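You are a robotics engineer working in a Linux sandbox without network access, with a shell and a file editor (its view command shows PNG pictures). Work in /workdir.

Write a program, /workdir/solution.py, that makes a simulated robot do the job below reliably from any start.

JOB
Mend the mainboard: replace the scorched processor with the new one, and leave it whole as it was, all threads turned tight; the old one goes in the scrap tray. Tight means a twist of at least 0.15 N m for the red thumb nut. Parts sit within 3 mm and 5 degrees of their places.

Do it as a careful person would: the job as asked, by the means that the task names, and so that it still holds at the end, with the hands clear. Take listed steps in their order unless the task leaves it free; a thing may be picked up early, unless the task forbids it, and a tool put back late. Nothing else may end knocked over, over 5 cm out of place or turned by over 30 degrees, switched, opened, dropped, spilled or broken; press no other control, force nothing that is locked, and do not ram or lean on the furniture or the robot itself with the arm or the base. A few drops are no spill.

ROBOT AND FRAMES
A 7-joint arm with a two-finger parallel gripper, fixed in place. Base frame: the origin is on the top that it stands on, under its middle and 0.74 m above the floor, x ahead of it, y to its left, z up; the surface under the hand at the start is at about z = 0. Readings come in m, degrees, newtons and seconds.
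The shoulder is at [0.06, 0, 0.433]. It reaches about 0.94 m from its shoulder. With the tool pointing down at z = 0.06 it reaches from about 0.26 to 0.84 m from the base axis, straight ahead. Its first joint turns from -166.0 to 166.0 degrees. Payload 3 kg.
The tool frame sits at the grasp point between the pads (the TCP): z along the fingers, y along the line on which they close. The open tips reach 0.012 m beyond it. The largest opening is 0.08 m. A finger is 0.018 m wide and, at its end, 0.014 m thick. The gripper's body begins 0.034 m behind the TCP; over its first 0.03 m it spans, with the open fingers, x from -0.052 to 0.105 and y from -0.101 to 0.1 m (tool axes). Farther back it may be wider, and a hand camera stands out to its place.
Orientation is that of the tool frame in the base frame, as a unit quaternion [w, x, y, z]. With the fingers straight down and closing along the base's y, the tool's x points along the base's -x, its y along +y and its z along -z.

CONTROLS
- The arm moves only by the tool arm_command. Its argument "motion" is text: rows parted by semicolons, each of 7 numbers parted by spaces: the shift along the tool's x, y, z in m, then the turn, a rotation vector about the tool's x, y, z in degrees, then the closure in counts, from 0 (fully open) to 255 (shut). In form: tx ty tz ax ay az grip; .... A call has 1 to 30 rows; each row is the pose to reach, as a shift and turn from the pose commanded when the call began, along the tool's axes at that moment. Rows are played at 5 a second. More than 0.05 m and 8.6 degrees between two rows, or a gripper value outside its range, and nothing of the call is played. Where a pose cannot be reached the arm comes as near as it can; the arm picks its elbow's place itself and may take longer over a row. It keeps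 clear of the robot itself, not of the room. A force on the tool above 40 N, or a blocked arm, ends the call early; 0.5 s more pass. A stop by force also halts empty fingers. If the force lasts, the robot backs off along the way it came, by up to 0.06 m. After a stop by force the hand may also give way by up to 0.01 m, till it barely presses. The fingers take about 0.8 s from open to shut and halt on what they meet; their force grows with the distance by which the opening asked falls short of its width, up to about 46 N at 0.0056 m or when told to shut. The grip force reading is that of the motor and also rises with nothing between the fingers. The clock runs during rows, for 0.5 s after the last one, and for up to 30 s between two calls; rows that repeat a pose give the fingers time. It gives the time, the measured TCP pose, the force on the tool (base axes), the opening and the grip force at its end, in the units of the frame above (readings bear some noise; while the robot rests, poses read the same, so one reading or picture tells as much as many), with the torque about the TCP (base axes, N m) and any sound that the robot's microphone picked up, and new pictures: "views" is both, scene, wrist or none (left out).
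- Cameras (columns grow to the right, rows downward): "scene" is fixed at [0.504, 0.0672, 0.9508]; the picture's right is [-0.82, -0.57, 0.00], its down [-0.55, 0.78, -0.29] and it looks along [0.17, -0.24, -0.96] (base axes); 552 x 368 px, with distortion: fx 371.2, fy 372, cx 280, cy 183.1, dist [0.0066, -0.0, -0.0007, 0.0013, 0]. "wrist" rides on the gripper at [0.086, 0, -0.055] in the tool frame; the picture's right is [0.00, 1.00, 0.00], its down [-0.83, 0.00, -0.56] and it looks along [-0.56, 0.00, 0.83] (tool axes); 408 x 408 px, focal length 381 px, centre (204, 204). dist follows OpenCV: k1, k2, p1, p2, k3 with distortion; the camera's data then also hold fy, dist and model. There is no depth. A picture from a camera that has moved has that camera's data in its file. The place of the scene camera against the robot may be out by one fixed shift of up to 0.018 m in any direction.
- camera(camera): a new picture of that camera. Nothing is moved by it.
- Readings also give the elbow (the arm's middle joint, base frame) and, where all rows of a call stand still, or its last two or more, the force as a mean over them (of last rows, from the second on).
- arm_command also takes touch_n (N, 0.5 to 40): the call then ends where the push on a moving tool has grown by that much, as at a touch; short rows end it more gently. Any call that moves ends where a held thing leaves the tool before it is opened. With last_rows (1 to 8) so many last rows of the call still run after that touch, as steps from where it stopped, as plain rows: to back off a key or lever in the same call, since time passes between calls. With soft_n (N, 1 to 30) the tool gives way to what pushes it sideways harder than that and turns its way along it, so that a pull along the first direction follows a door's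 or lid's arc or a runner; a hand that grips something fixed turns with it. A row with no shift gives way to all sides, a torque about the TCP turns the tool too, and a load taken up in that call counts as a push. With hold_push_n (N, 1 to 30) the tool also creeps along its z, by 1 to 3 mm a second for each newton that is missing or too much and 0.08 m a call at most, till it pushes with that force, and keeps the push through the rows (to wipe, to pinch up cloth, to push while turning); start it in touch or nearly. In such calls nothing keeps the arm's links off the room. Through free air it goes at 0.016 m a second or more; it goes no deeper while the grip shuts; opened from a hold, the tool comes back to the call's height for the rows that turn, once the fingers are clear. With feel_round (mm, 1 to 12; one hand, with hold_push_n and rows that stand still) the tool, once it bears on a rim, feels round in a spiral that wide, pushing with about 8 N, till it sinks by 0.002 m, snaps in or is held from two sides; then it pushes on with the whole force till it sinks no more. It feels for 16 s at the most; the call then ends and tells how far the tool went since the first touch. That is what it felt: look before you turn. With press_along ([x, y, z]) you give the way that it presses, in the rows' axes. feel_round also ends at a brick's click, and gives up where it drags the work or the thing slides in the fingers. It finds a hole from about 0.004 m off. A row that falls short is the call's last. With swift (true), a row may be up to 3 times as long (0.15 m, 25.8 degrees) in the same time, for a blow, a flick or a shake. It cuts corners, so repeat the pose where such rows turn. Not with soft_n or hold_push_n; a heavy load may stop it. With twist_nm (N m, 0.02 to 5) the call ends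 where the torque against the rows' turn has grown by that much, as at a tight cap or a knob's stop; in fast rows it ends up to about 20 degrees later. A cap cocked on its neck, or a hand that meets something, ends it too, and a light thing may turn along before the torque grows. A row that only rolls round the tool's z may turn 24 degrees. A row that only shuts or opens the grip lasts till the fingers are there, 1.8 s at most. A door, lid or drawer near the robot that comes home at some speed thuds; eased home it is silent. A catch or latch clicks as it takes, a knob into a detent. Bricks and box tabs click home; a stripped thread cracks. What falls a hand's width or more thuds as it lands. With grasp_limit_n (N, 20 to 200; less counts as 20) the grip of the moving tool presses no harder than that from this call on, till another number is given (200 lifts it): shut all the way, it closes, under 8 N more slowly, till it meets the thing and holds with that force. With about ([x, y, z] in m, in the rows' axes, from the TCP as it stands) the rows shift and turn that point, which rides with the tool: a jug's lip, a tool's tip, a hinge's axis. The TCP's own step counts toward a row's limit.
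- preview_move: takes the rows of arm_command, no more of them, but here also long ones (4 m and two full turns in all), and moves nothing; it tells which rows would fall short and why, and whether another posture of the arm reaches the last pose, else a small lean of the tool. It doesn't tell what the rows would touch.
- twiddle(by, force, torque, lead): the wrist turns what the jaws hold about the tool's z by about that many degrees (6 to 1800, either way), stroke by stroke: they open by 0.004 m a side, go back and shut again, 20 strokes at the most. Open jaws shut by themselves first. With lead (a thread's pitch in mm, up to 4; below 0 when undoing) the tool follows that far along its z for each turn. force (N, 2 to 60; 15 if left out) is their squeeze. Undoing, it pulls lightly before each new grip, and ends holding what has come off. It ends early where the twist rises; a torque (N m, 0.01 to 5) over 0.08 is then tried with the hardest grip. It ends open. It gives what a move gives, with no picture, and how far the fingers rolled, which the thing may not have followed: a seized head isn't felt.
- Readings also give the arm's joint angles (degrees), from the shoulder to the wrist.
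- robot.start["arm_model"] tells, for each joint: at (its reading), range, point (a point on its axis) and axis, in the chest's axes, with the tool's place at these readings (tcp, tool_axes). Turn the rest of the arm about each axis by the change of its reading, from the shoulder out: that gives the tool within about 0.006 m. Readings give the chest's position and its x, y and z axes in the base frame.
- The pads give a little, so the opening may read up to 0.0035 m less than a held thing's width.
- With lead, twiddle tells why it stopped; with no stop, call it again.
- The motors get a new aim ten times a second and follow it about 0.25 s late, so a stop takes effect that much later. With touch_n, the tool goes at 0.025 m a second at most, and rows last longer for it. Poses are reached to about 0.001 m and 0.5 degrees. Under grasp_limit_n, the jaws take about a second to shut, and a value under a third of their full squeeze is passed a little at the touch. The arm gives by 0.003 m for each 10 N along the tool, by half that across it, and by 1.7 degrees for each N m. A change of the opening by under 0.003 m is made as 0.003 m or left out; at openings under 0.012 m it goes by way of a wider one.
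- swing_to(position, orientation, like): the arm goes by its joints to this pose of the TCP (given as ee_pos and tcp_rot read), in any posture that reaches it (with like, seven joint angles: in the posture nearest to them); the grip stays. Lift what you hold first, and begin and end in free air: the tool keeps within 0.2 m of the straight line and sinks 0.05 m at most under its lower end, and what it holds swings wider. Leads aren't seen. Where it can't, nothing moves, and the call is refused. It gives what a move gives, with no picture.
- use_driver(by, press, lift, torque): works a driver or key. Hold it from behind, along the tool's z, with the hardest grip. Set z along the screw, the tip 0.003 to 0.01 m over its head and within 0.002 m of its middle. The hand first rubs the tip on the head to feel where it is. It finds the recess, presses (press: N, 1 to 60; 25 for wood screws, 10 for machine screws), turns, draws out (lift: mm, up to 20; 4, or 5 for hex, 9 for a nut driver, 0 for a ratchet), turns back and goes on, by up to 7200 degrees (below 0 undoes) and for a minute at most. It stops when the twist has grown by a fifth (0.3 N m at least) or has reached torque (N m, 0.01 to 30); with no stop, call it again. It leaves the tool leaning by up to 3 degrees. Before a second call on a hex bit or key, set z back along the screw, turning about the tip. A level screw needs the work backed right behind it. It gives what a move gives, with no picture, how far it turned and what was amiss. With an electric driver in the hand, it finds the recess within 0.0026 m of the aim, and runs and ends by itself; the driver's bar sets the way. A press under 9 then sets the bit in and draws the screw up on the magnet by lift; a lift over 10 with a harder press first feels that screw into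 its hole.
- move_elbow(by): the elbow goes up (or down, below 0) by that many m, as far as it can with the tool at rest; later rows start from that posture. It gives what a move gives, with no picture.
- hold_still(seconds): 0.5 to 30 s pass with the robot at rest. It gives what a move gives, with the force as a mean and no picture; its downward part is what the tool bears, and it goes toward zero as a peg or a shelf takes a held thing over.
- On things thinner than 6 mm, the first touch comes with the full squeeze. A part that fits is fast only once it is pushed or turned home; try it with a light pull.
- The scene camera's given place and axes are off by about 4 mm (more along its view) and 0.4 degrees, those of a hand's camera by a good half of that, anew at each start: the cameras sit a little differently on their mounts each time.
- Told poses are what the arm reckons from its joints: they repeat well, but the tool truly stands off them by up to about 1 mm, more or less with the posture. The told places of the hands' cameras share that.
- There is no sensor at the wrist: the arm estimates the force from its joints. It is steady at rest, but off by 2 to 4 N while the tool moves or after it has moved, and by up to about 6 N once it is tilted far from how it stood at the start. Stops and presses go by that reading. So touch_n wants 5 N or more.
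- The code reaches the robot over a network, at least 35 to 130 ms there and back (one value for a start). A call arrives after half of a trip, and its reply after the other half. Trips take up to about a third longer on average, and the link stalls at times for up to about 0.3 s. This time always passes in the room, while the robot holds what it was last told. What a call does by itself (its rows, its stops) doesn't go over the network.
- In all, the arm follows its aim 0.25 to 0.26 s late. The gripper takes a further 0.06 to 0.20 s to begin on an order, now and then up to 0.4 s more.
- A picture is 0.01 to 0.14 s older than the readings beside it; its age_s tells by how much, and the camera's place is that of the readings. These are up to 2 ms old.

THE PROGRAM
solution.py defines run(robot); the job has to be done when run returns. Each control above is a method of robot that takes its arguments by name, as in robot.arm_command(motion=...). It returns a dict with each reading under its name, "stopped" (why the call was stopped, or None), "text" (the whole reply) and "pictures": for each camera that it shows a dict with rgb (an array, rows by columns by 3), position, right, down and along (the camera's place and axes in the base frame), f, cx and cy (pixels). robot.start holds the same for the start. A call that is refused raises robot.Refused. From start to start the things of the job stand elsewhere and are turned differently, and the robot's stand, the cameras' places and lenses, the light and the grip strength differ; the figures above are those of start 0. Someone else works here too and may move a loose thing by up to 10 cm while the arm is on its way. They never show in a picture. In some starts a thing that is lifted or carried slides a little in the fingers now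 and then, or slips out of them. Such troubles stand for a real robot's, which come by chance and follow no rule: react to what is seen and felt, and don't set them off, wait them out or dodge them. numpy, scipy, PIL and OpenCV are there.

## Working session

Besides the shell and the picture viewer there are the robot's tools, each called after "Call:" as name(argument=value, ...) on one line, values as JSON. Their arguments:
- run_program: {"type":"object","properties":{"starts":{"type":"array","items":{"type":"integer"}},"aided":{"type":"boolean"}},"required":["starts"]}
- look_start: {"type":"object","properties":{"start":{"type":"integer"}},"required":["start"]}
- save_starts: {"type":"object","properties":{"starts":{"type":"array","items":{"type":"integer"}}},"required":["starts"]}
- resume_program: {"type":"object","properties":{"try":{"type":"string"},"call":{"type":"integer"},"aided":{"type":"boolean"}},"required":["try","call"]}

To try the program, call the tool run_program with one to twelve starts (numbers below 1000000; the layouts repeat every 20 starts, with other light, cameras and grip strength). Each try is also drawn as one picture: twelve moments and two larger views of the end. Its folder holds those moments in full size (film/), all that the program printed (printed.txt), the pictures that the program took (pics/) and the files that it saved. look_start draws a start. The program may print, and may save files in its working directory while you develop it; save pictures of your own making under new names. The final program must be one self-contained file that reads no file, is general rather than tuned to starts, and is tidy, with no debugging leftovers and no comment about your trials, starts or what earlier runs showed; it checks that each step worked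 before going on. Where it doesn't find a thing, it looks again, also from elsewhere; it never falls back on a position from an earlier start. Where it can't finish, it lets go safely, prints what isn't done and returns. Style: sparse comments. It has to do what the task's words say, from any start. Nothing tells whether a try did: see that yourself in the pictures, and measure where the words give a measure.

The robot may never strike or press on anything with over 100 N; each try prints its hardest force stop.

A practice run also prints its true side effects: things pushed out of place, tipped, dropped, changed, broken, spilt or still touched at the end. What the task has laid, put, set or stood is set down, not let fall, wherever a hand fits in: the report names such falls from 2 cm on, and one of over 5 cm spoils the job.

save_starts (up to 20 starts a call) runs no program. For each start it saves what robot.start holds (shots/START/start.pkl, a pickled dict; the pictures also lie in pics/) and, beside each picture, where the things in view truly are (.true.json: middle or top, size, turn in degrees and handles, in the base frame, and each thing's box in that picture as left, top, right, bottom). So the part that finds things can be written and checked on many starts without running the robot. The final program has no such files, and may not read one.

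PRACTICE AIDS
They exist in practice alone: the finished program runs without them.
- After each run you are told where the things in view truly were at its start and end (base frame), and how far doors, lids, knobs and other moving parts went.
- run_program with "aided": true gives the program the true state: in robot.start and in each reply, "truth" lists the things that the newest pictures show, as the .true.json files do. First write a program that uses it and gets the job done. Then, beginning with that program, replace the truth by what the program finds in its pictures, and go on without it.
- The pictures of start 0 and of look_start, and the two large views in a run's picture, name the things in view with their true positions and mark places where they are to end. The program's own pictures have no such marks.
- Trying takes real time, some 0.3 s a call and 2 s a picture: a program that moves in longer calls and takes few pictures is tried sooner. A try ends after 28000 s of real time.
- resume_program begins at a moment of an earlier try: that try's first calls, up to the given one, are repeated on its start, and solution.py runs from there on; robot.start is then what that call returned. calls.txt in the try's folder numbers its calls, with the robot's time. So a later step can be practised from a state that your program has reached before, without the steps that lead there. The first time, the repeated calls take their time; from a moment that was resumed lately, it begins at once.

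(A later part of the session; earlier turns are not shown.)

```bash
cd /workdir && cat src/i_job.py
```

```text
# ---------------------------------------------------------------- the job

LEAD, TIGHT = 0.7, 0.15
PITCH_RANGE = (-28, 54)


def fallen(part, pose):
    return part.model is NUT and pose.tilt > 25


def ways_to_hold(part):
    """Poses of the tool in a part's frame; some only serve to get it out of a tight spot."""
    pose, hold = part.pose, part.hold
    if pose.tilt > (170 if part.model is NUT else 90):
        for turn in range(0, 360, max(part.model.period, 30)):
            yield Way(flat((0, 0, part.model.top - 12), turn), hold, 0)
    elif fallen(part, pose):
        head, middle = pose([NUT_HEAD, (0, 0, ENDWISE_HOLD.height)])
        for turn, pitch, roll in product((0, 180), range(-20, 41, 10), range(-12, 13, 6)):
            tool = hand(head, bearing(pose.p - head) + turn, pitch) @ Pose((0, 0, -6))
            yield Way(flat((0, 0, 0), roll) @ pose.inv() @ tool, hold, 0.1 * abs(pitch) + 0.4 * abs(roll))
        for turn, pitch in product((-90, 90), range(-45, 46, 15)) if abs(pose.tilt - 90) < 15 else ():
            tool = hand(middle, bearing(pose.p - head) + turn, pitch) @ Pose((0, 0, -6))
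            yield Way(pose.inv() @ tool, ENDWISE_HOLD, 30 + 0.05 * abs(pitch))
    else:
        for rank, turn in enumerate(hold.turns):
            yield Way(hand((0, 0, hold.height), turn), hold, 0.15 * rank)
        if part.model is not NUT and not part.mounted:
            for turn, pitch, slide in product(range(0, 360, 90), range(-15, 46, 15), range(-16, 17, 4)):
                tool = flat((0, 0, hold.height), turn) @ hand((slide, 0, 0), 0, pitch)
                yield Way(tool, hold, 40 + abs(slide) + 0.3 * abs(pitch))


def likeness(tool, other):
    """1 for the same grip, falling to 0 as place, closing line and slant differ."""
    closing, slant = np.linalg.norm(np.cross(tool.R.T[1:], other.R.T[1:]), axis=1)
    return np.exp(-(np.linalg.norm(tool.p - other.p) / 12) ** 2 - (closing / 0.5) ** 2 - (slant / 0.8) ** 2)


class Job(Bench):
    def __init__(self, arm):
        super().__init__(arm)
        self.spots, self.tight_heights, self.failed_grips = {}, {}, []

    def plan_parking(self, part):
        """Look for bare bench for a part, leaving room for the cooler."""
        self.ground = Ground(next(self.wide_views(self.board.pose.p)), self.board.pose)
        if part is not self.cooler and self.cooler.mounted:
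            self.choose_spot(self.cooler)
        self.spots[part] = self.choose_spot(part)

    def choose_spot(self, part):
        studs = [self.board.pose(nut.seat.p) for nut in self.nuts if part in self.nuts and nut is not part]
        near = flat(self.board.pose(part.seat.p), self.board.pose.yaw)
        spot = self.ground.spot(part.hold.footprint, near, studs)
        if spot is None:
            raise Stuck(f'there is no room on the bench for the {part.name}')
        self.ground.reserve(spot, np.add(part.hold.footprint, (-5, 5, -15, 15)))
        return spot

    def way_to_hold(self, part, destination=None):
        """The way that leaves room for the hand, and for the wrist both here and at the destination."""
        def cost(way):
            tool = part.pose @ way.tool
            points = tool(underside(way.hold.opening))
            crowding = sum(max(0, (skyline(obstacles, points, margin) - points[:, 2]).max()) for margin in (1, 4))
            strain = max(abs(wrist_turn(at.p, (at @ way.tool).yaw)) for at in (part.pose, destination or part.pose))
            stretch = apart(tool((0, 0, -260)), 0)
            return (5 * (max(strain, WRIST_PLAY) + max(stretch, FARTHEST) + round(crowding)) + way.drawback
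                    + self.ground.danger(points) + sum(150 * likeness(tool, failed) for failed in self.failed_grips))

        obstacles = self.obstacles(part)
        return min(ways_to_hold(part), key=cost)

    def close_on(self, part, tool, hold):
        """Bring the open fingers down round a part."""
        self.arm.jaws(hold.opening)
        above = tool @ Pose((0, 0, -50))
        if abs(wrap(above.yaw - self.arm.yaw)) > 5 or apart(above.p, self.arm.aim.p) > 4:
            self.travel(above)
        else:
            self.arm.go(above, 10)
        touch = self.arm.feel(tool)
        if touch is not None and touch > hold.slack:
            self.arm.go(above, 10)
            raise Mishap(f'the hand met something beside the {part.name}')
        if touch is not None:
            self.arm.rise(0.4)

    def take(self, part, hold):
        self.arm.grasp(hold.squeeze)
        if not hold.widths[0] < self.arm.width < hold.widths[1]:
            self.arm.jaws(hold.opening)
            raise Mishap(f'the fingers did not get the {part.name}')
        self.load, self.grip = part, self.arm.pose.inv() @ part.pose
        self.grip.p[1] -= self.grip((0, 0, hold.height))[1]
        was_mounted, part.mounted, start = part.mounted, False, self.arm.aim
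        if self.arm.rise(15, 2.5, touch_n=12):
            self.arm.go(start, 2.5, touch_n=12)
            self.release()
            part.mounted = was_mounted
            raise Mishap(f'the {part.name} does not come free')

    def pick(self, part, destination=None):
        def tool():
            return self.way_to_hold(part, destination).tool

        self.arm.jaws(part.hold.opening)
        if part.mounted:
            self.seated(part, self.over_board((part.seat @ tool()).raised(55)))
        if not part.mounted:
            self.locate(part, lambda pose: (pose @ tool()).yaw)
        if part is self.new and part.pose.tilt > 90:
            raise Stuck(f'the {part.name} lies face down')
        way = self.way_to_hold(part, destination)
        self.failed_grips.append(part.pose @ way.tool)
        self.close_on(part, part.pose @ way.tool, way.hold)
        self.take(part, way.hold)
        self.failed_grips.clear()

    def get_hold_of(self, part, destination=None):
        """Have a part in the fingers, and a nut upright there."""
        for _ in range(4):
            if self.load is not part:
                self.park()
                self.pick(part, destination)
            if not fallen(part, hand((0, 0, 0)) @ self.grip):
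                return
            self.stand_up(part)
        raise Stuck(f'the {part.name} could not be stood up')

    def crosswise(self, turn):
        """The hand's turn against the board: this one, or the opposite where the wrist needs it."""
        return handy_yaw(self.board.pose.p, self.board.pose.yaw + turn) - self.board.pose.yaw

    def stand_up(self, nut):
        """Stand a fallen nut on the cooler, where the hand has room to lean."""
        self.seated(self.cooler, self.over_board(hand((0, 0, 110), self.crosswise(90))))
        top, yaw = self.cooler.pose(COOLER.middle), self.board.pose.yaw + self.crosswise(90)
        middle = np.mean(PITCH_RANGE)
        pitch = middle + wrap(np.degrees(np.arctan2(self.grip.R[0, 2], -self.grip.R[2, 2])) - middle)
        if self.arm.width > ENDWISE_HOLD.widths[0] - 3:
            yaw, nut.lost = self.board.pose.yaw + self.crosswise(0), True
        elif not PITCH_RANGE[0] < pitch < PITCH_RANGE[1]:
            self.take_anew(nut, flat(top, yaw), pitch)
        self.set_down(self.resting(top, yaw))
        self.release()

    def take_anew(self, nut, top, pitch):
        """Lay a nut along the fins and swing the fingers round its head; at that pitch it would stand."""
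        lean, regrip = (-NUT_LEAN, PITCH_RANGE[0]) if pitch > 0 else (NUT_LEAN, PITCH_RANGE[1])
        lying = top.raised(9.1) @ Pose(R=rot('y', lean)) @ self.upright((0, 0, -14), 0)
        rim = flat(lying((0, 0, NUT.top)), top.yaw).at_height(top.p[2])
        shortfall = np.clip(pitch + lean, *PITCH_RANGE) - (pitch + lean)
        self.set_down(rim @ Pose(R=rot('y', shortfall)) @ rim.inv() @ lying)
        self.release(opening=26, lift=0)
        nut.pose, head = lying, lying(NUT_HEAD) + (0, 0, 2.5)
        swing = straight(Pose(head, self.arm.aim.R), hand(head, top.yaw, regrip), 10)
        self.arm.follow([pose @ Pose((0, 0, -4)) for pose in swing], touch_n=10)
        self.take(nut, NUT_HOLD)

    def upright(self, point, yaw):
        """The load's pose when it stands at that point with the hand at that yaw."""
        return flat(point, yaw - self.grip.inv().yaw)

    def resting(self, point, yaw):
        """Upright if the hand can lean so far; else the load rests there the way it is held."""
        held = hand((0, 0, 0), yaw) @ self.grip
        if held.tilt < PITCH_RANGE[1] + 6:
            return self.upright(point, yaw)
        hull = held(self.load.model.hull)
        return held.shifted(point - np.r_[hull.mean(0)[:2], hull[:, 2].min()])

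    def set_down(self, place):
        """Lower the load till it is felt to rest on a surface."""
        self.travel((place @ self.grip.inv()).raised(max(43 - place.p[2], 25)))
        self.watch_load(self.arm.view())
        tool = place @ self.grip.inv()
        hover = tool.at_height(self.arm.aim.p[2])
        self.arm.go(hover)
        touch = self.arm.feel(tool, beyond=8)
        if touch is None or touch > 10:
            self.arm.go(hover)
            raise Mishap(f'the {self.load.name} found no footing where it was to be set down')
        self.load.pose = Pose(self.pose_of(self.load).p, place.R).at_height(place.p[2])

    def release(self, opening=None, lift=35):
        part, self.load = self.load, None
        self.arm.jaws(opening or max(part.hold.opening, self.arm.width + 8))
        if lift:
            self.arm.rise(lift, 10)

    def park(self):
        part = self.load
        if not part:
            return
        if apart(self.ground.centre, self.board.pose.p) > 15:
            self.plan_parking(part)
        spot = self.spots[part] = self.spots.get(part) or self.choose_spot(part)
        try:
            self.set_down(self.resting(spot.p, spot.yaw))
        except Mishap:
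            if self.arm.held_width:
                del self.spots[part]
            raise
        self.release()

    def held_squarely(self):
        way = self.grip.inv()
        skew = min(abs(wrap(way.yaw - turn)) for turn in self.load.hold.turns)
        return way.tilt > 172 and skew < 20 and apart(way.p, 0) < 3

    def insert(self, seat, entry):
        """Lower the load into its seat on the board; it begins to enter that much higher."""
        part = self.load
        for shift in (0, 0, 0.7, -0.7, 1.4, -1.4):
            if not self.held_squarely():
                break
            self.watch_load(self.over_board((seat @ self.grip.inv()).raised(entry + 24)))
            tool = self.board.pose @ seat @ self.grip.inv()
            tool = tool.shifted(rot('z', tool.yaw) @ (shift, 0, 0))
            self.arm.go(tool.raised(entry + 10), 5)
            touch = self.arm.feel(tool, beyond=5)
            if touch is not None and touch < 2:
                part.pose, part.mounted = self.board.pose @ seat, True
                return self.release()
            self.arm.rise(12, 3)
        self.park()
        del self.spots[part]
        raise Mishap(f'the {part.name} needs a new grip')

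    def confirm_seated(self, part):
        if not self.seated(part, self.over_board(part.seat @ hand((0, 0, 75), self.crosswise(-90)))):
            raise Mishap(f'the {part.name} does not sit right')

    def engage(self, nut, lead_room=0.0):
        """Centre the open fingers round a nut on its stud; tell how high it sits."""
        self.arm.jaws(NUT_HOLD.opening)
        turn = bearing(nut.pose.p) + 30 - self.board.pose.yaw
        view = self.over_board(hand(nut.seat.raised(90).p, turn))
        match = best(track([view], NUT, self.board.pose @ nut.seat.raised(up), (0.1, 0.1, 3, 0, 0, 0),
                           self.boxes(nut), 6) for up in (0, 3, 6))
        if match.score < LIKELY:
            nut.mounted, nut.lost = False, True
            raise Mishap(f'the {nut.name} is not on its stud')
        height = match.pose.p[2] - self.board.pose.p[2]
        nut.pose = self.board.pose @ nut.seat.at_height(height)
        self.tight_heights.setdefault(nut, height)
        level = max(68.3, height + 32.5 + lead_room)
        self.close_on(nut, self.board.pose @ hand(nut.seat.at_height(level).p, turn), NUT_HOLD)
        return height

    def remove_nut(self, nut):
        if nut not in self.spots:
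            self.plan_parking(nut)
        for _ in range(8):
            if not nut.mounted:
                break
            self.engage(nut)
            hang = self.arm.pose.p[2] - nut.pose.p[2]
            self.arm.twiddle(by=-1800, lead=-LEAD, force=25)
            if self.arm.closure == 255 and self.arm.pose.p[2] - hang > NUT_PERCH:
                nut.pose = flat(self.arm.pose.raised(-hang).p, self.arm.yaw)
                self.take(nut, NUT_HOLD)
        else:
            raise Stuck(f'the {nut.name} does not come off')
        self.get_hold_of(nut)
        self.park()

    def remove_cooler(self):
        if self.cooler.mounted:
            self.plan_parking(self.cooler)
        self.get_hold_of(self.cooler)
        self.park()

    def over_tray(self, pose):
        return handy_yaw(pose.p, wrap(pose.yaw + 90, 180))

    def in_tray(self):
        self.locate(self.tray, self.over_tray)
        if self.old.mounted or self.load is self.old:
            return False
        self.locate(self.old, lambda pose: self.over_tray(self.tray.pose))
        hull = (self.tray.pose.inv() @ self.old.pose)(CHIP.hull)
        return (np.abs(hull[:, :2]) < (44, 36.5)).all() and hull[:, 2].min() < TRAY_FLOOR + 4

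    def scrap_old(self):
        for _ in range(3):
            if self.in_tray():
                return
            self.get_hold_of(self.old)
            self.locate(self.tray, self.over_tray)
            floor = self.tray.pose.raised(TRAY_FLOOR)
            self.set_down(self.resting(floor.p, self.over_tray(floor)))
            self.release()
        raise Mishap('the scorched processor does not lie in the tray')

    def fit(self, part, entry):
        if not part.mounted:
            self.get_hold_of(part, self.board.pose)
            self.insert(part.seat, entry)
        self.confirm_seated(part)

    def fit_nut(self, nut):
        """Put a nut on its stud and run it down to just short of the cooler."""
        if not nut.mounted:
            self.get_hold_of(nut)
            if not self.cooler.mounted:
                self.fit(self.cooler, 12)
                self.get_hold_of(nut)
            turn = bearing(self.board.pose.p) + 30 - self.board.pose.yaw
            self.insert(self.upright(nut.seat.at_height(NUT_PERCH).p, turn), 5)
        for tries in range(8):
            height = self.engage(nut, 4)
            turns = (height - self.tight_heights[nut] - 0.2) / LEAD
            if turns < 0.5:
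                return
            if tries == 2 and turns > 5:
                nut.mounted = False
                raise Mishap(f'the {nut.name} does not catch its thread')
            if self.arm.twiddle(by=min(1800, 360 * turns), lead=LEAD, force=20, torque=0.08) and turns < 2:
                return
        raise Stuck(f'the {nut.name} does not run down its stud')

    def nip_up(self, nut):
        """Turn a nut on; tell whether the wrist felt the full twist in two strokes."""
        if self.engage(nut) > self.tight_heights[nut] + 2 * LEAD:
            self.fit_nut(nut)
            return False
        firm = 0
        for _ in range(6):
            firm += self.arm.wring(NUT_HOLD.opening - 7) >= TIGHT
            if firm == 2:
                return True
        return False

    def tighten(self):
        """Take the nuts in turn till each has been found tight twice."""
        found = dict.fromkeys(self.nuts, 0)
        for nut in self.nuts * 6:
            if not nut.mounted:
                self.fit_nut(nut)
            if found[nut] < 2:
                found[nut] += self.nip_up(nut)
        if min(found.values()) < 2:
            raise Stuck('the full twist was not felt at both nuts')

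    def inspect(self):
        self.scrap_old()
        self.confirm_seated(self.cooler)

    def steps(self):
        first, second = self.nuts
        return [('find the mainboard', self.survey),
                ('take off the first nut', lambda: self.remove_nut(first)),
                ('take off the second nut', lambda: self.remove_nut(second)),
                ('lift off the cooler', self.remove_cooler),
                ('put the scorched processor in the scrap tray', self.scrap_old),
                ('seat the new processor', lambda: self.fit(self.new, 5.5)),
                ('put the cooler back', lambda: self.fit(self.cooler, 12)),
                ('screw on the first nut', lambda: self.fit_nut(first)),
                ('screw on the second nut', lambda: self.fit_nut(second)),
                ('tighten both nuts', self.tighten),
                ('look the work over', self.inspect)]

    def recover(self):
        """Take note of a lost load, and get the arm ready to go on."""
        if self.load and not self.arm.held_width:
            part, self.load = self.load, None
            part.pose, part.lost = self.arm.pose @ self.grip, True
        if not self.load and self.arm.closure == 255:
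            self.arm.jaws(max(self.arm.width + 8, NUT_HOLD.opening))
        self.arm.untangle()

    def attempt(self, step, tries=12):
        for _ in range(tries):
            try:
                self.recover()
                return step()
            except (Mishap, self.arm.robot.Refused) as mishap:
                print('Mishap:', mishap)
        raise Stuck('it went wrong too often')

    def let_go(self):
        """Lower whatever is still held till it rests on something, and open the fingers."""
        if self.load:
            self.arm.feel(self.arm.aim.at_height(10))
            self.release()

    def clear_hand(self):
        self.arm.rise(max(250 - self.arm.aim.p[2], 10))

    def withdraw(self):
        for action in (self.park, self.let_go, self.clear_hand):
            with suppress(Stuck):
                self.attempt(action, tries=2)


def run(robot):
    job = Job(Arm(robot))
    steps = job.steps()
    try:
        while steps:
            job.attempt(steps[0][1])
            print('Done:', steps.pop(0)[0])
    except Stuck as reason:
        print(f'Stopped: {reason}. Not done:', '; '.join(name for name, _ in steps))
    finally:
        job.withdraw()
```

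```bash
cd /workdir && cat src/a_geometry.py src/b_pictures.py src/c_edges.py src/d_models.py
```

```text
"""Replace the scorched processor on the mainboard.

The parts are known by their shapes. Their edges are fitted to the pictures before
every pick and every placement, and each step is checked by touch and by sight.
"""
from collections import namedtuple
from contextlib import suppress
from itertools import compress, product

import cv2
import numpy as np
from scipy.spatial.transform import Rotation

MM = 1e-3


# ---------------------------------------------------------------- geometry

def rot(axis, degrees):
    return Rotation.from_euler(axis, degrees, degrees=True).as_matrix()


def unit(v):
    v = np.asarray(v, float)
    return v / (np.linalg.norm(v, axis=-1, keepdims=True) + 1e-12)


def wrap(angle, period=360.0):
    return (angle + period / 2) % period - period / 2


class Pose:
    """A rigid frame; all lengths in this program are millimetres."""

    def __init__(self, p=(0, 0, 0), R=None):
        self.p = np.array(p, float)
        self.R = np.eye(3) if R is None else R

    def __matmul__(self, other):
        return Pose(self.p + self.R @ other.p, self.R @ other.R)

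    def __call__(self, points):
        return np.asarray(points, float) @ self.R.T + self.p

    def inv(self):
        return Pose(-self.R.T @ self.p, self.R.T)

    def nudged(self, step):
        return self @ Pose(step[:3], Rotation.from_rotvec(step[3:6], degrees=True).as_matrix())

    def step_to(self, other):
        rel = self.inv() @ other
        return np.r_[rel.p, Rotation.from_matrix(rel.R).as_rotvec(degrees=True)]

    def shifted(self, by):
        return Pose(self.p + by, self.R)

    def raised(self, by):
        return self.shifted((0, 0, by))

    def turned(self, degrees):
        return Pose(self.p, self.R @ rot('z', degrees))

    def at_height(self, z):
        return Pose([self.p[0], self.p[1], z], self.R)

    @property
    def yaw(self):
        return np.degrees(np.arctan2(-self.R[0, 1], self.R[1, 1]))

    @property
    def tilt(self):
        return np.degrees(np.arccos(np.clip(self.R[2, 2], -1, 1)))


def flat(p, yaw=0.0):
    return Pose(p, rot('z', yaw))


def hand(p, yaw=0.0, pitch=0.0):
    """Tool pose, fingers down; a positive pitch lifts the camera's side."""
    return Pose(p, rot('z', yaw) @ rot('y', 180 + pitch))


def bearing(p):
    return np.degrees(np.arctan2(p[1], p[0]))


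def apart(a, b):
    return np.linalg.norm(np.subtract(a, b)[..., :2], axis=-1)


def box(pose, low, high):
    return pose, np.array(low, float), np.array(high, float)


def straight(start, target, stride, turn=None):
    """Poses at even steps from just after start up to target."""
    turn = wrap(target.yaw - start.yaw) if turn is None else turn
    lean = Rotation.from_matrix((rot('z', turn) @ start.R).T @ target.R).as_rotvec(degrees=True)
    way = target.p - start.p
    count = int(max(np.linalg.norm(way) / stride, (abs(turn) + np.linalg.norm(lean)) / 8)) + 1
    return [Pose(start.p + k * way, rot('z', k * turn) @ start.R).nudged(np.r_[0, 0, 0, k * lean])
            for k in np.linspace(0, 1, count + 1)[1:]]


def lattice(low, high, spacing):
    axes = [np.linspace(a, b, int(np.ceil((b - a) / spacing)) + 1) for a, b in zip(low, high)]
    return np.stack(np.meshgrid(*axes), -1).reshape(-1, 3)


def skyline(boxes, points, margin):
    """The height of the tallest box under or near each point."""
    tops = np.zeros(points.shape[:-1])
    for pose, low, high in boxes:
        back = flat(pose.p * [1, 1, 0], pose.yaw).inv()
        corners, xy = back(pose(lattice(low, high, 1e3))), back(points)[..., :2]
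        over = (xy > corners[:, :2].min(0) - margin) & (xy < corners[:, :2].max(0) + margin)
        tops = np.maximum(tops, over.all(-1) * corners[:, 2].max())
    return tops


def hidden(eye, points, boxes):
    """Which points lie behind one of the boxes, seen from the eye."""
    out = np.zeros(len(points), bool)
    for pose, low, high in boxes:
        back = pose.inv()
        origin = back(eye)
        way = back(points) - origin
        way[np.abs(way) < 1e-9] = 1e-9
        a, b = (low - origin) / way, (high - origin) / way
        enter, leave = np.minimum(a, b).max(1), np.maximum(a, b).min(1)
        out |= (enter < leave) & (leave > 0) & (enter < 1 - 1.5 / np.linalg.norm(way, axis=1))
    return out


# ---------------------------------------------------------------- pictures

LIGHT, BLUE, RED, GREEN, GOLD, BLACK, ANY = range(7)
CHANNELS = np.array([[.33, .34, .33], [-.8, -.2, 1], [1, -.6, -.4], [-1.2, 1.4, -.2],
                     [.6, .4, -1], [0, -.3, -.9], [0, 0, 0]], np.float32)
HUES = {BLUE: (217, 20, 0.42), RED: (0, 13, 0.5), GREEN: (145, 45, 0.13), GOLD: (48, 15, 0.45)}


class View:
    def __init__(self, picture, mount=np.zeros(6), camera=None, width=None):
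        self.rgb = np.asarray(picture['rgb'], np.float32)
        self.smooth = cv2.GaussianBlur(self.rgb, (0, 0), 0.7)
        u, _, vt = np.linalg.svd(np.array([picture[k] for k in ('right', 'down', 'along')]).T)
        self.told = Pose(np.array(picture['position']) / MM, u @ vt)
        self.focal = np.array([picture['f'], picture.get('fy', picture['f'])])
        self.centre = np.array([picture['cx'], picture['cy']]) - 0.5
        self.dist = picture.get('dist')
        self.tool, self.fingers = None, []
        if camera:
            tool = self.tool = self.told @ camera.inv()
            gap = width / 2 - 2
            self.fingers = [box(tool, (-11, gap, -40), (11, gap + 19, 14)),
                            box(tool, (-11, -gap - 19, -40), (11, -gap, 14)),
                            box(tool, (-13, gap, -40), (13, gap + 32, -4)),
                            box(tool, (-13, -gap - 32, -40), (13, -gap, -4))]
        self.remount(mount)

    def remount(self, mount):
        self.eye = self.told.nudged(mount)

    def project(self, points):
        local = (np.asarray(points, float) - self.eye.p) @ self.eye.R
        xy = local[..., :2] / np.maximum(local[..., 2:], 1.0)
        if self.dist is not None:
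            k1, k2, p1, p2, k3 = self.dist
            x, y = xy[..., 0], xy[..., 1]
            r2 = np.minimum(x * x + y * y, 1.5)
            gain = 1 + r2 * (k1 + r2 * (k2 + r2 * k3))
            xy = np.stack([x * gain + 2 * p1 * x * y + p2 * (r2 + 2 * x * x),
                           y * gain + 2 * p2 * x * y + p1 * (r2 + 2 * y * y)], -1)
        return xy * self.focal + self.centre

    def sees(self, points, boxes=(), margin=4):
        uv = self.project(points)
        inside = ((uv > margin) & (uv < np.array(self.rgb.shape[1::-1]) - 1 - margin)).all(-1)
        behind = hidden(self.eye.p, np.reshape(points, (-1, 3)), list(boxes) + self.fingers)
        return inside & ~behind.reshape(inside.shape)

    def gap(self, point, other):
        """How far beside the line of sight to a point another one lies."""
        return np.linalg.norm(np.cross(other - self.eye.p, unit(point - self.eye.p)))

    def sample(self, uv, image=None):
        uv = np.clip(uv, -1e4, 1e4).astype(np.float32)
        return cv2.remap(self.smooth if image is None else image, uv[..., 0], uv[..., 1],
                         cv2.INTER_CUBIC if image is None else cv2.INTER_LINEAR,
                         borderMode=cv2.BORDER_REPLICATE)

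    def colours(self, points, image=None):
        return self.sample(self.project(points)[None], image)[0]

    def paint(self, channel):
        """Where the picture has a part's colour; for LIGHT, where it is ribbed like bare fins."""
        dimmest = self.smooth.min(2)
        white = np.median(self.smooth[dimmest >= np.percentile(dimmest, 75)], 0) + 1
        balanced = self.smooth * np.clip(white.mean() / white, 0.75, 1.35)
        hue, saturation, value = cv2.split(cv2.cvtColor(balanced, cv2.COLOR_RGB2HSV))
        if channel == LIGHT:
            grey = np.log(value + 20)
            ribs = (np.abs(grey - cv2.GaussianBlur(grey, (0, 0), 2)) > 0.04) & (saturation < 0.3)
            return np.float32(cv2.GaussianBlur(np.float32(ribs), (0, 0), 6) > 0.6)
        middle, spread, least = HUES[channel]
        return np.float32((np.abs(wrap(hue - middle)) < spread) & (saturation > least) & (value > 25))


def grid(centre, half, cell):
    steps = np.arange(-half, half + cell / 2, cell)
    x, y = np.meshgrid(steps, steps)
    return np.stack([x, y, 0 * x], -1) + centre


def disc(radius):
    return cv2.getStructuringElement(cv2.MORPH_ELLIPSE, (2 * radius + 1, 2 * radius + 1))


# ---------------------------------------------------------------- edge models

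def line(a, b, inward, channel, count=None, spacing=2.0):
    """Edge samples as rows: point, tangent, way to the channel's high side, channel, facing."""
    a, b = np.array(a, float), np.array(b, float)
    count = count or max(2, int(np.linalg.norm(b - a) / spacing) - 1)
    along = np.linspace(0, 1, count + 2)[1:-1, None]
    return np.hstack([a + along * (b - a),
                      np.tile(np.r_[unit(b - a), unit(inward), channel, 0], (count, 1))])


def outline(corners, z, channel, spacing=2.0, sign=1):
    corners = np.array([(x, y, z) for x, y in corners], float)
    return np.vstack([line(a, b, sign * (corners.mean(0) - (a + b) / 2), channel, spacing=spacing)
                      for a, b in zip(corners, np.roll(corners, -1, 0))])


def rectangle(x0, x1, y0, y1, z, channel, spacing=2.0, sign=1):
    return outline([(x0, y0), (x1, y0), (x1, y1), (x0, y1)], z, channel, spacing, sign)


def arc(centre, radius, angles, channel):
    out = np.stack([np.cos(angles), np.sin(angles), 0 * angles], 1)
    return np.hstack([np.array(centre) + radius * out, np.cross([0, 0, 1], out), -out,
                      np.tile([channel, 0], (len(angles), 1))])


def circle(centre, radius, channel, count=12):
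    return arc(centre, radius, np.linspace(0, 2 * np.pi, count, endpoint=False), channel)


def facing(edges, side):
    """Keep edges to the near (-1) or far (1) side of their block."""
    return np.c_[edges[:, :10], np.full(len(edges), side)]


def block(x0, x1, y0, y1, z0, z1, channel, spacing=2.0):
    return np.vstack([facing(rectangle(x0, x1, y0, y1, z0, channel, spacing), -1),
                      facing(rectangle(x0, x1, y0, y1, z1, channel, spacing), 1)])


class Model:
    """A part's edges and solid boxes, with the patch of colour that gives it away."""

    def __init__(self, edges, solids, colour, middle, radius, period):
        self.table = np.vstack(edges) if edges else None
        self.solids, self.period = solids, period
        self.colour, self.middle, self.radius = colour, np.array(middle, float), radius
        self.grain = max(1.4, radius / 24)
        self.hull = np.vstack([lattice(low, high, 14) for low, high in solids])
        self.top = self.hull[:, 2].max()

    def edges(self, eye):
        points = self.table[:, :3]
        side = ((eye - points) * self.table[:, 6:9]).sum(1)
        return self.table[(side * self.table[:, 10] >= 0) & ~hidden(eye, points, self.boxes(Pose()))]

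    def boxes(self, pose, grow=0.0):
        return [box(pose, np.subtract(low, grow), np.add(high, grow)) for low, high in self.solids]


class Turned(Model):
    """A red stack of cylinders (radius, from z, to z), known by its silhouette."""

    def __init__(self, steps, **looks):
        super().__init__([], [((-r, -r, z0), (r, r, z1)) for r, z0, z1 in steps], RED, **looks)
        self.steps = steps

    def outlines(self, eye):
        rows, bearing = [], np.arctan2(eye[1], eye[0])
        for r, z0, z1 in self.steps:
            for z in (z0, z1):
                rim = circle((0, 0, z), r, RED, 40)
                rim[:, 6:9] = unit([0, 0, (z0 + z1) / 2] - rim[:, :3])
                rows.append(rim)
            spread = np.arccos(min(1, r / max(np.hypot(*eye[:2]), 1e-6)))
            for angle in (bearing - spread, bearing + spread):
                x, y = r * np.cos(angle), r * np.sin(angle)
                rows.append(line((x, y, z0), (x, y, z1), (-x, -y, 0), RED, 10))
        return np.vstack(rows)

    def edges(self, eye):
        rows = self.outlines(eye)
        way = rows[:, :3] - eye + 1e-9
        nearest = -(way[:, :2] @ eye[:2]) / (way[:, :2] ** 2).sum(1)
        clear = np.ones(len(rows), bool)
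        for r, z0, z1 in self.steps:
            a, b = (z0 + 0.03 - eye[2]) / way[:, 2], (z1 - 0.03 - eye[2]) / way[:, 2]
            along = np.clip(nearest, np.minimum(a, b), np.maximum(a, b))
            clear &= np.linalg.norm(eye[:2] + along[:, None] * way[:, :2], axis=1) > r - 0.03
        return rows[clear]


# ---------------------------------------------------------------- the parts

def board_model():
    ports = [(-44, -28), (-15, 7), (15, 29), (35, 49)]
    edges = [rectangle(-70, 70, -62, 78, 13.6, BLUE, 4),
             outline([(37.4, 40), (37.4, 21.75), (19.2, 40)], 13.6, LIGHT, 1.5),
             facing(line((-50, 57, 13.6), (50, 57, 13.6), (0, 1, 0), BLACK, 24), -1),
             facing(line((-50, 57, 20.1), (50, 57, 20.1), (0, 1, 0), BLACK, 24), 1)]
    edges += [block(x - 6, x + 6, 34.2, 46.2, 13.6, 15.2, BLACK, 1.5) for x in (-54, 54)]
    edges += [circle((x, -35, 21.7), 3.07, LIGHT, 10) for x in range(-30, 31, 10)]
    edges += [rectangle(a, b, -60.8, -45, 25.6, LIGHT, 2.5) for a, b in ports]
    solids = [((a, -60.8, 13), (b, -45, 25.5)) for a, b in ports]
    solids += [((x - 4, -4, 13), (x + 4, 4, 41)) for x in (-50, 50)]
    solids += [((-69, -61, 0), (69, 77, 13)), ((-50, 57, 13), (50, 72, 20)),
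               ((-22, -22, 13), (22, 22, 21)), ((-33, -38, 13), (33, -32, 21))]
    solids += [((x, y, 13), (x + 12, y + 12, 27)) for x, y in product((-23, 11), repeat=2)]
    return Model(edges, solids, BLUE, middle=(0, 8, 13.6), radius=70, period=360)


def cooler_model():
    top, strap, side = 27.24, 4.72, 26.0
    edges = []
    for s in (-1, 1):
        edges += [line((x, -side, top), (x, side, top), (s, 0, 0), LIGHT, 3)
                  for x in 4.22 * np.arange(-6, 7) - s * 0.82]
        edges += [facing(line((s * 60, -9, z), (s * 60, 9, z), (-s, 0, 0), ANY, 14), face)
                  for z, face in ((4.6, -1), (strap, 1))]
        edges += [facing(circle((s * 50, 0, z), 3.35, ANY, 20), face)
                  for z, face in ((5.5, -1), (4.07, 1))]
        for t in (-1, 1):
            edges += [line((s * 27, t * 9.08, strap), (s * 60, t * 9.08, strap), (0, -t, 0), ANY, 18),
                      line((s * side, t * side, strap), (s * side, t * side, top), (0, -t, 0), ANY, 12),
                      line((s * side, t * 10, strap), (s * side, t * side, strap), (0, 0, 1), ANY, 8)]
    return Model(edges, [((-25.5, -25.5, 4), (25.5, 25.5, 27)), ((-59, -8.5, 3), (59, 8.5, 3.9))],
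                 LIGHT, middle=(0, 0, top), radius=28, period=180)


def tray_model():
    sides = [((s, -0.75, 1), (s, 0.75, 1)) for s in (-1, 1)]
    sides += [((-0.8, s, 1), (0.8, s, 1)) for s in (-1, 1)]
    edges = [facing(line(np.multiply(a, size), np.multiply(b, size), -np.add(a, b) * [1, 1, 0],
                         GOLD, 20), face)
             for size, face in (((43.84, 36.2, 0), -1), ((44.8, 37.4, 22), 1)) for a, b in sides]
    return Model(edges, [((-43, -35.5, 1), (43, 35.5, 21.5))], GOLD, middle=(0, 0, 11), radius=42, period=180)


BOARD, COOLER, TRAY = board_model(), cooler_model(), tray_model()
NUT = Turned([(7.25, 0, 12), (5, 12, 25), (10.7, 25, 37.7)], middle=(0, 0, 24), radius=11, period=1)
CHIP = Model([block(-18.75, 18.75, -18.75, 18.75, 0.46, 1.74, GREEN, 1.5),
              rectangle(-15.08, 15.08, -15.08, 15.08, 4.92, ANY, 1.2)],
             [((-15, -15, 1), (15, 15, 4.9)), ((-18.5, -18.5, 0.6), (18.5, 18.5, 1.6))],
             GREEN, middle=(0, 0, 2), radius=21, period=90)
```

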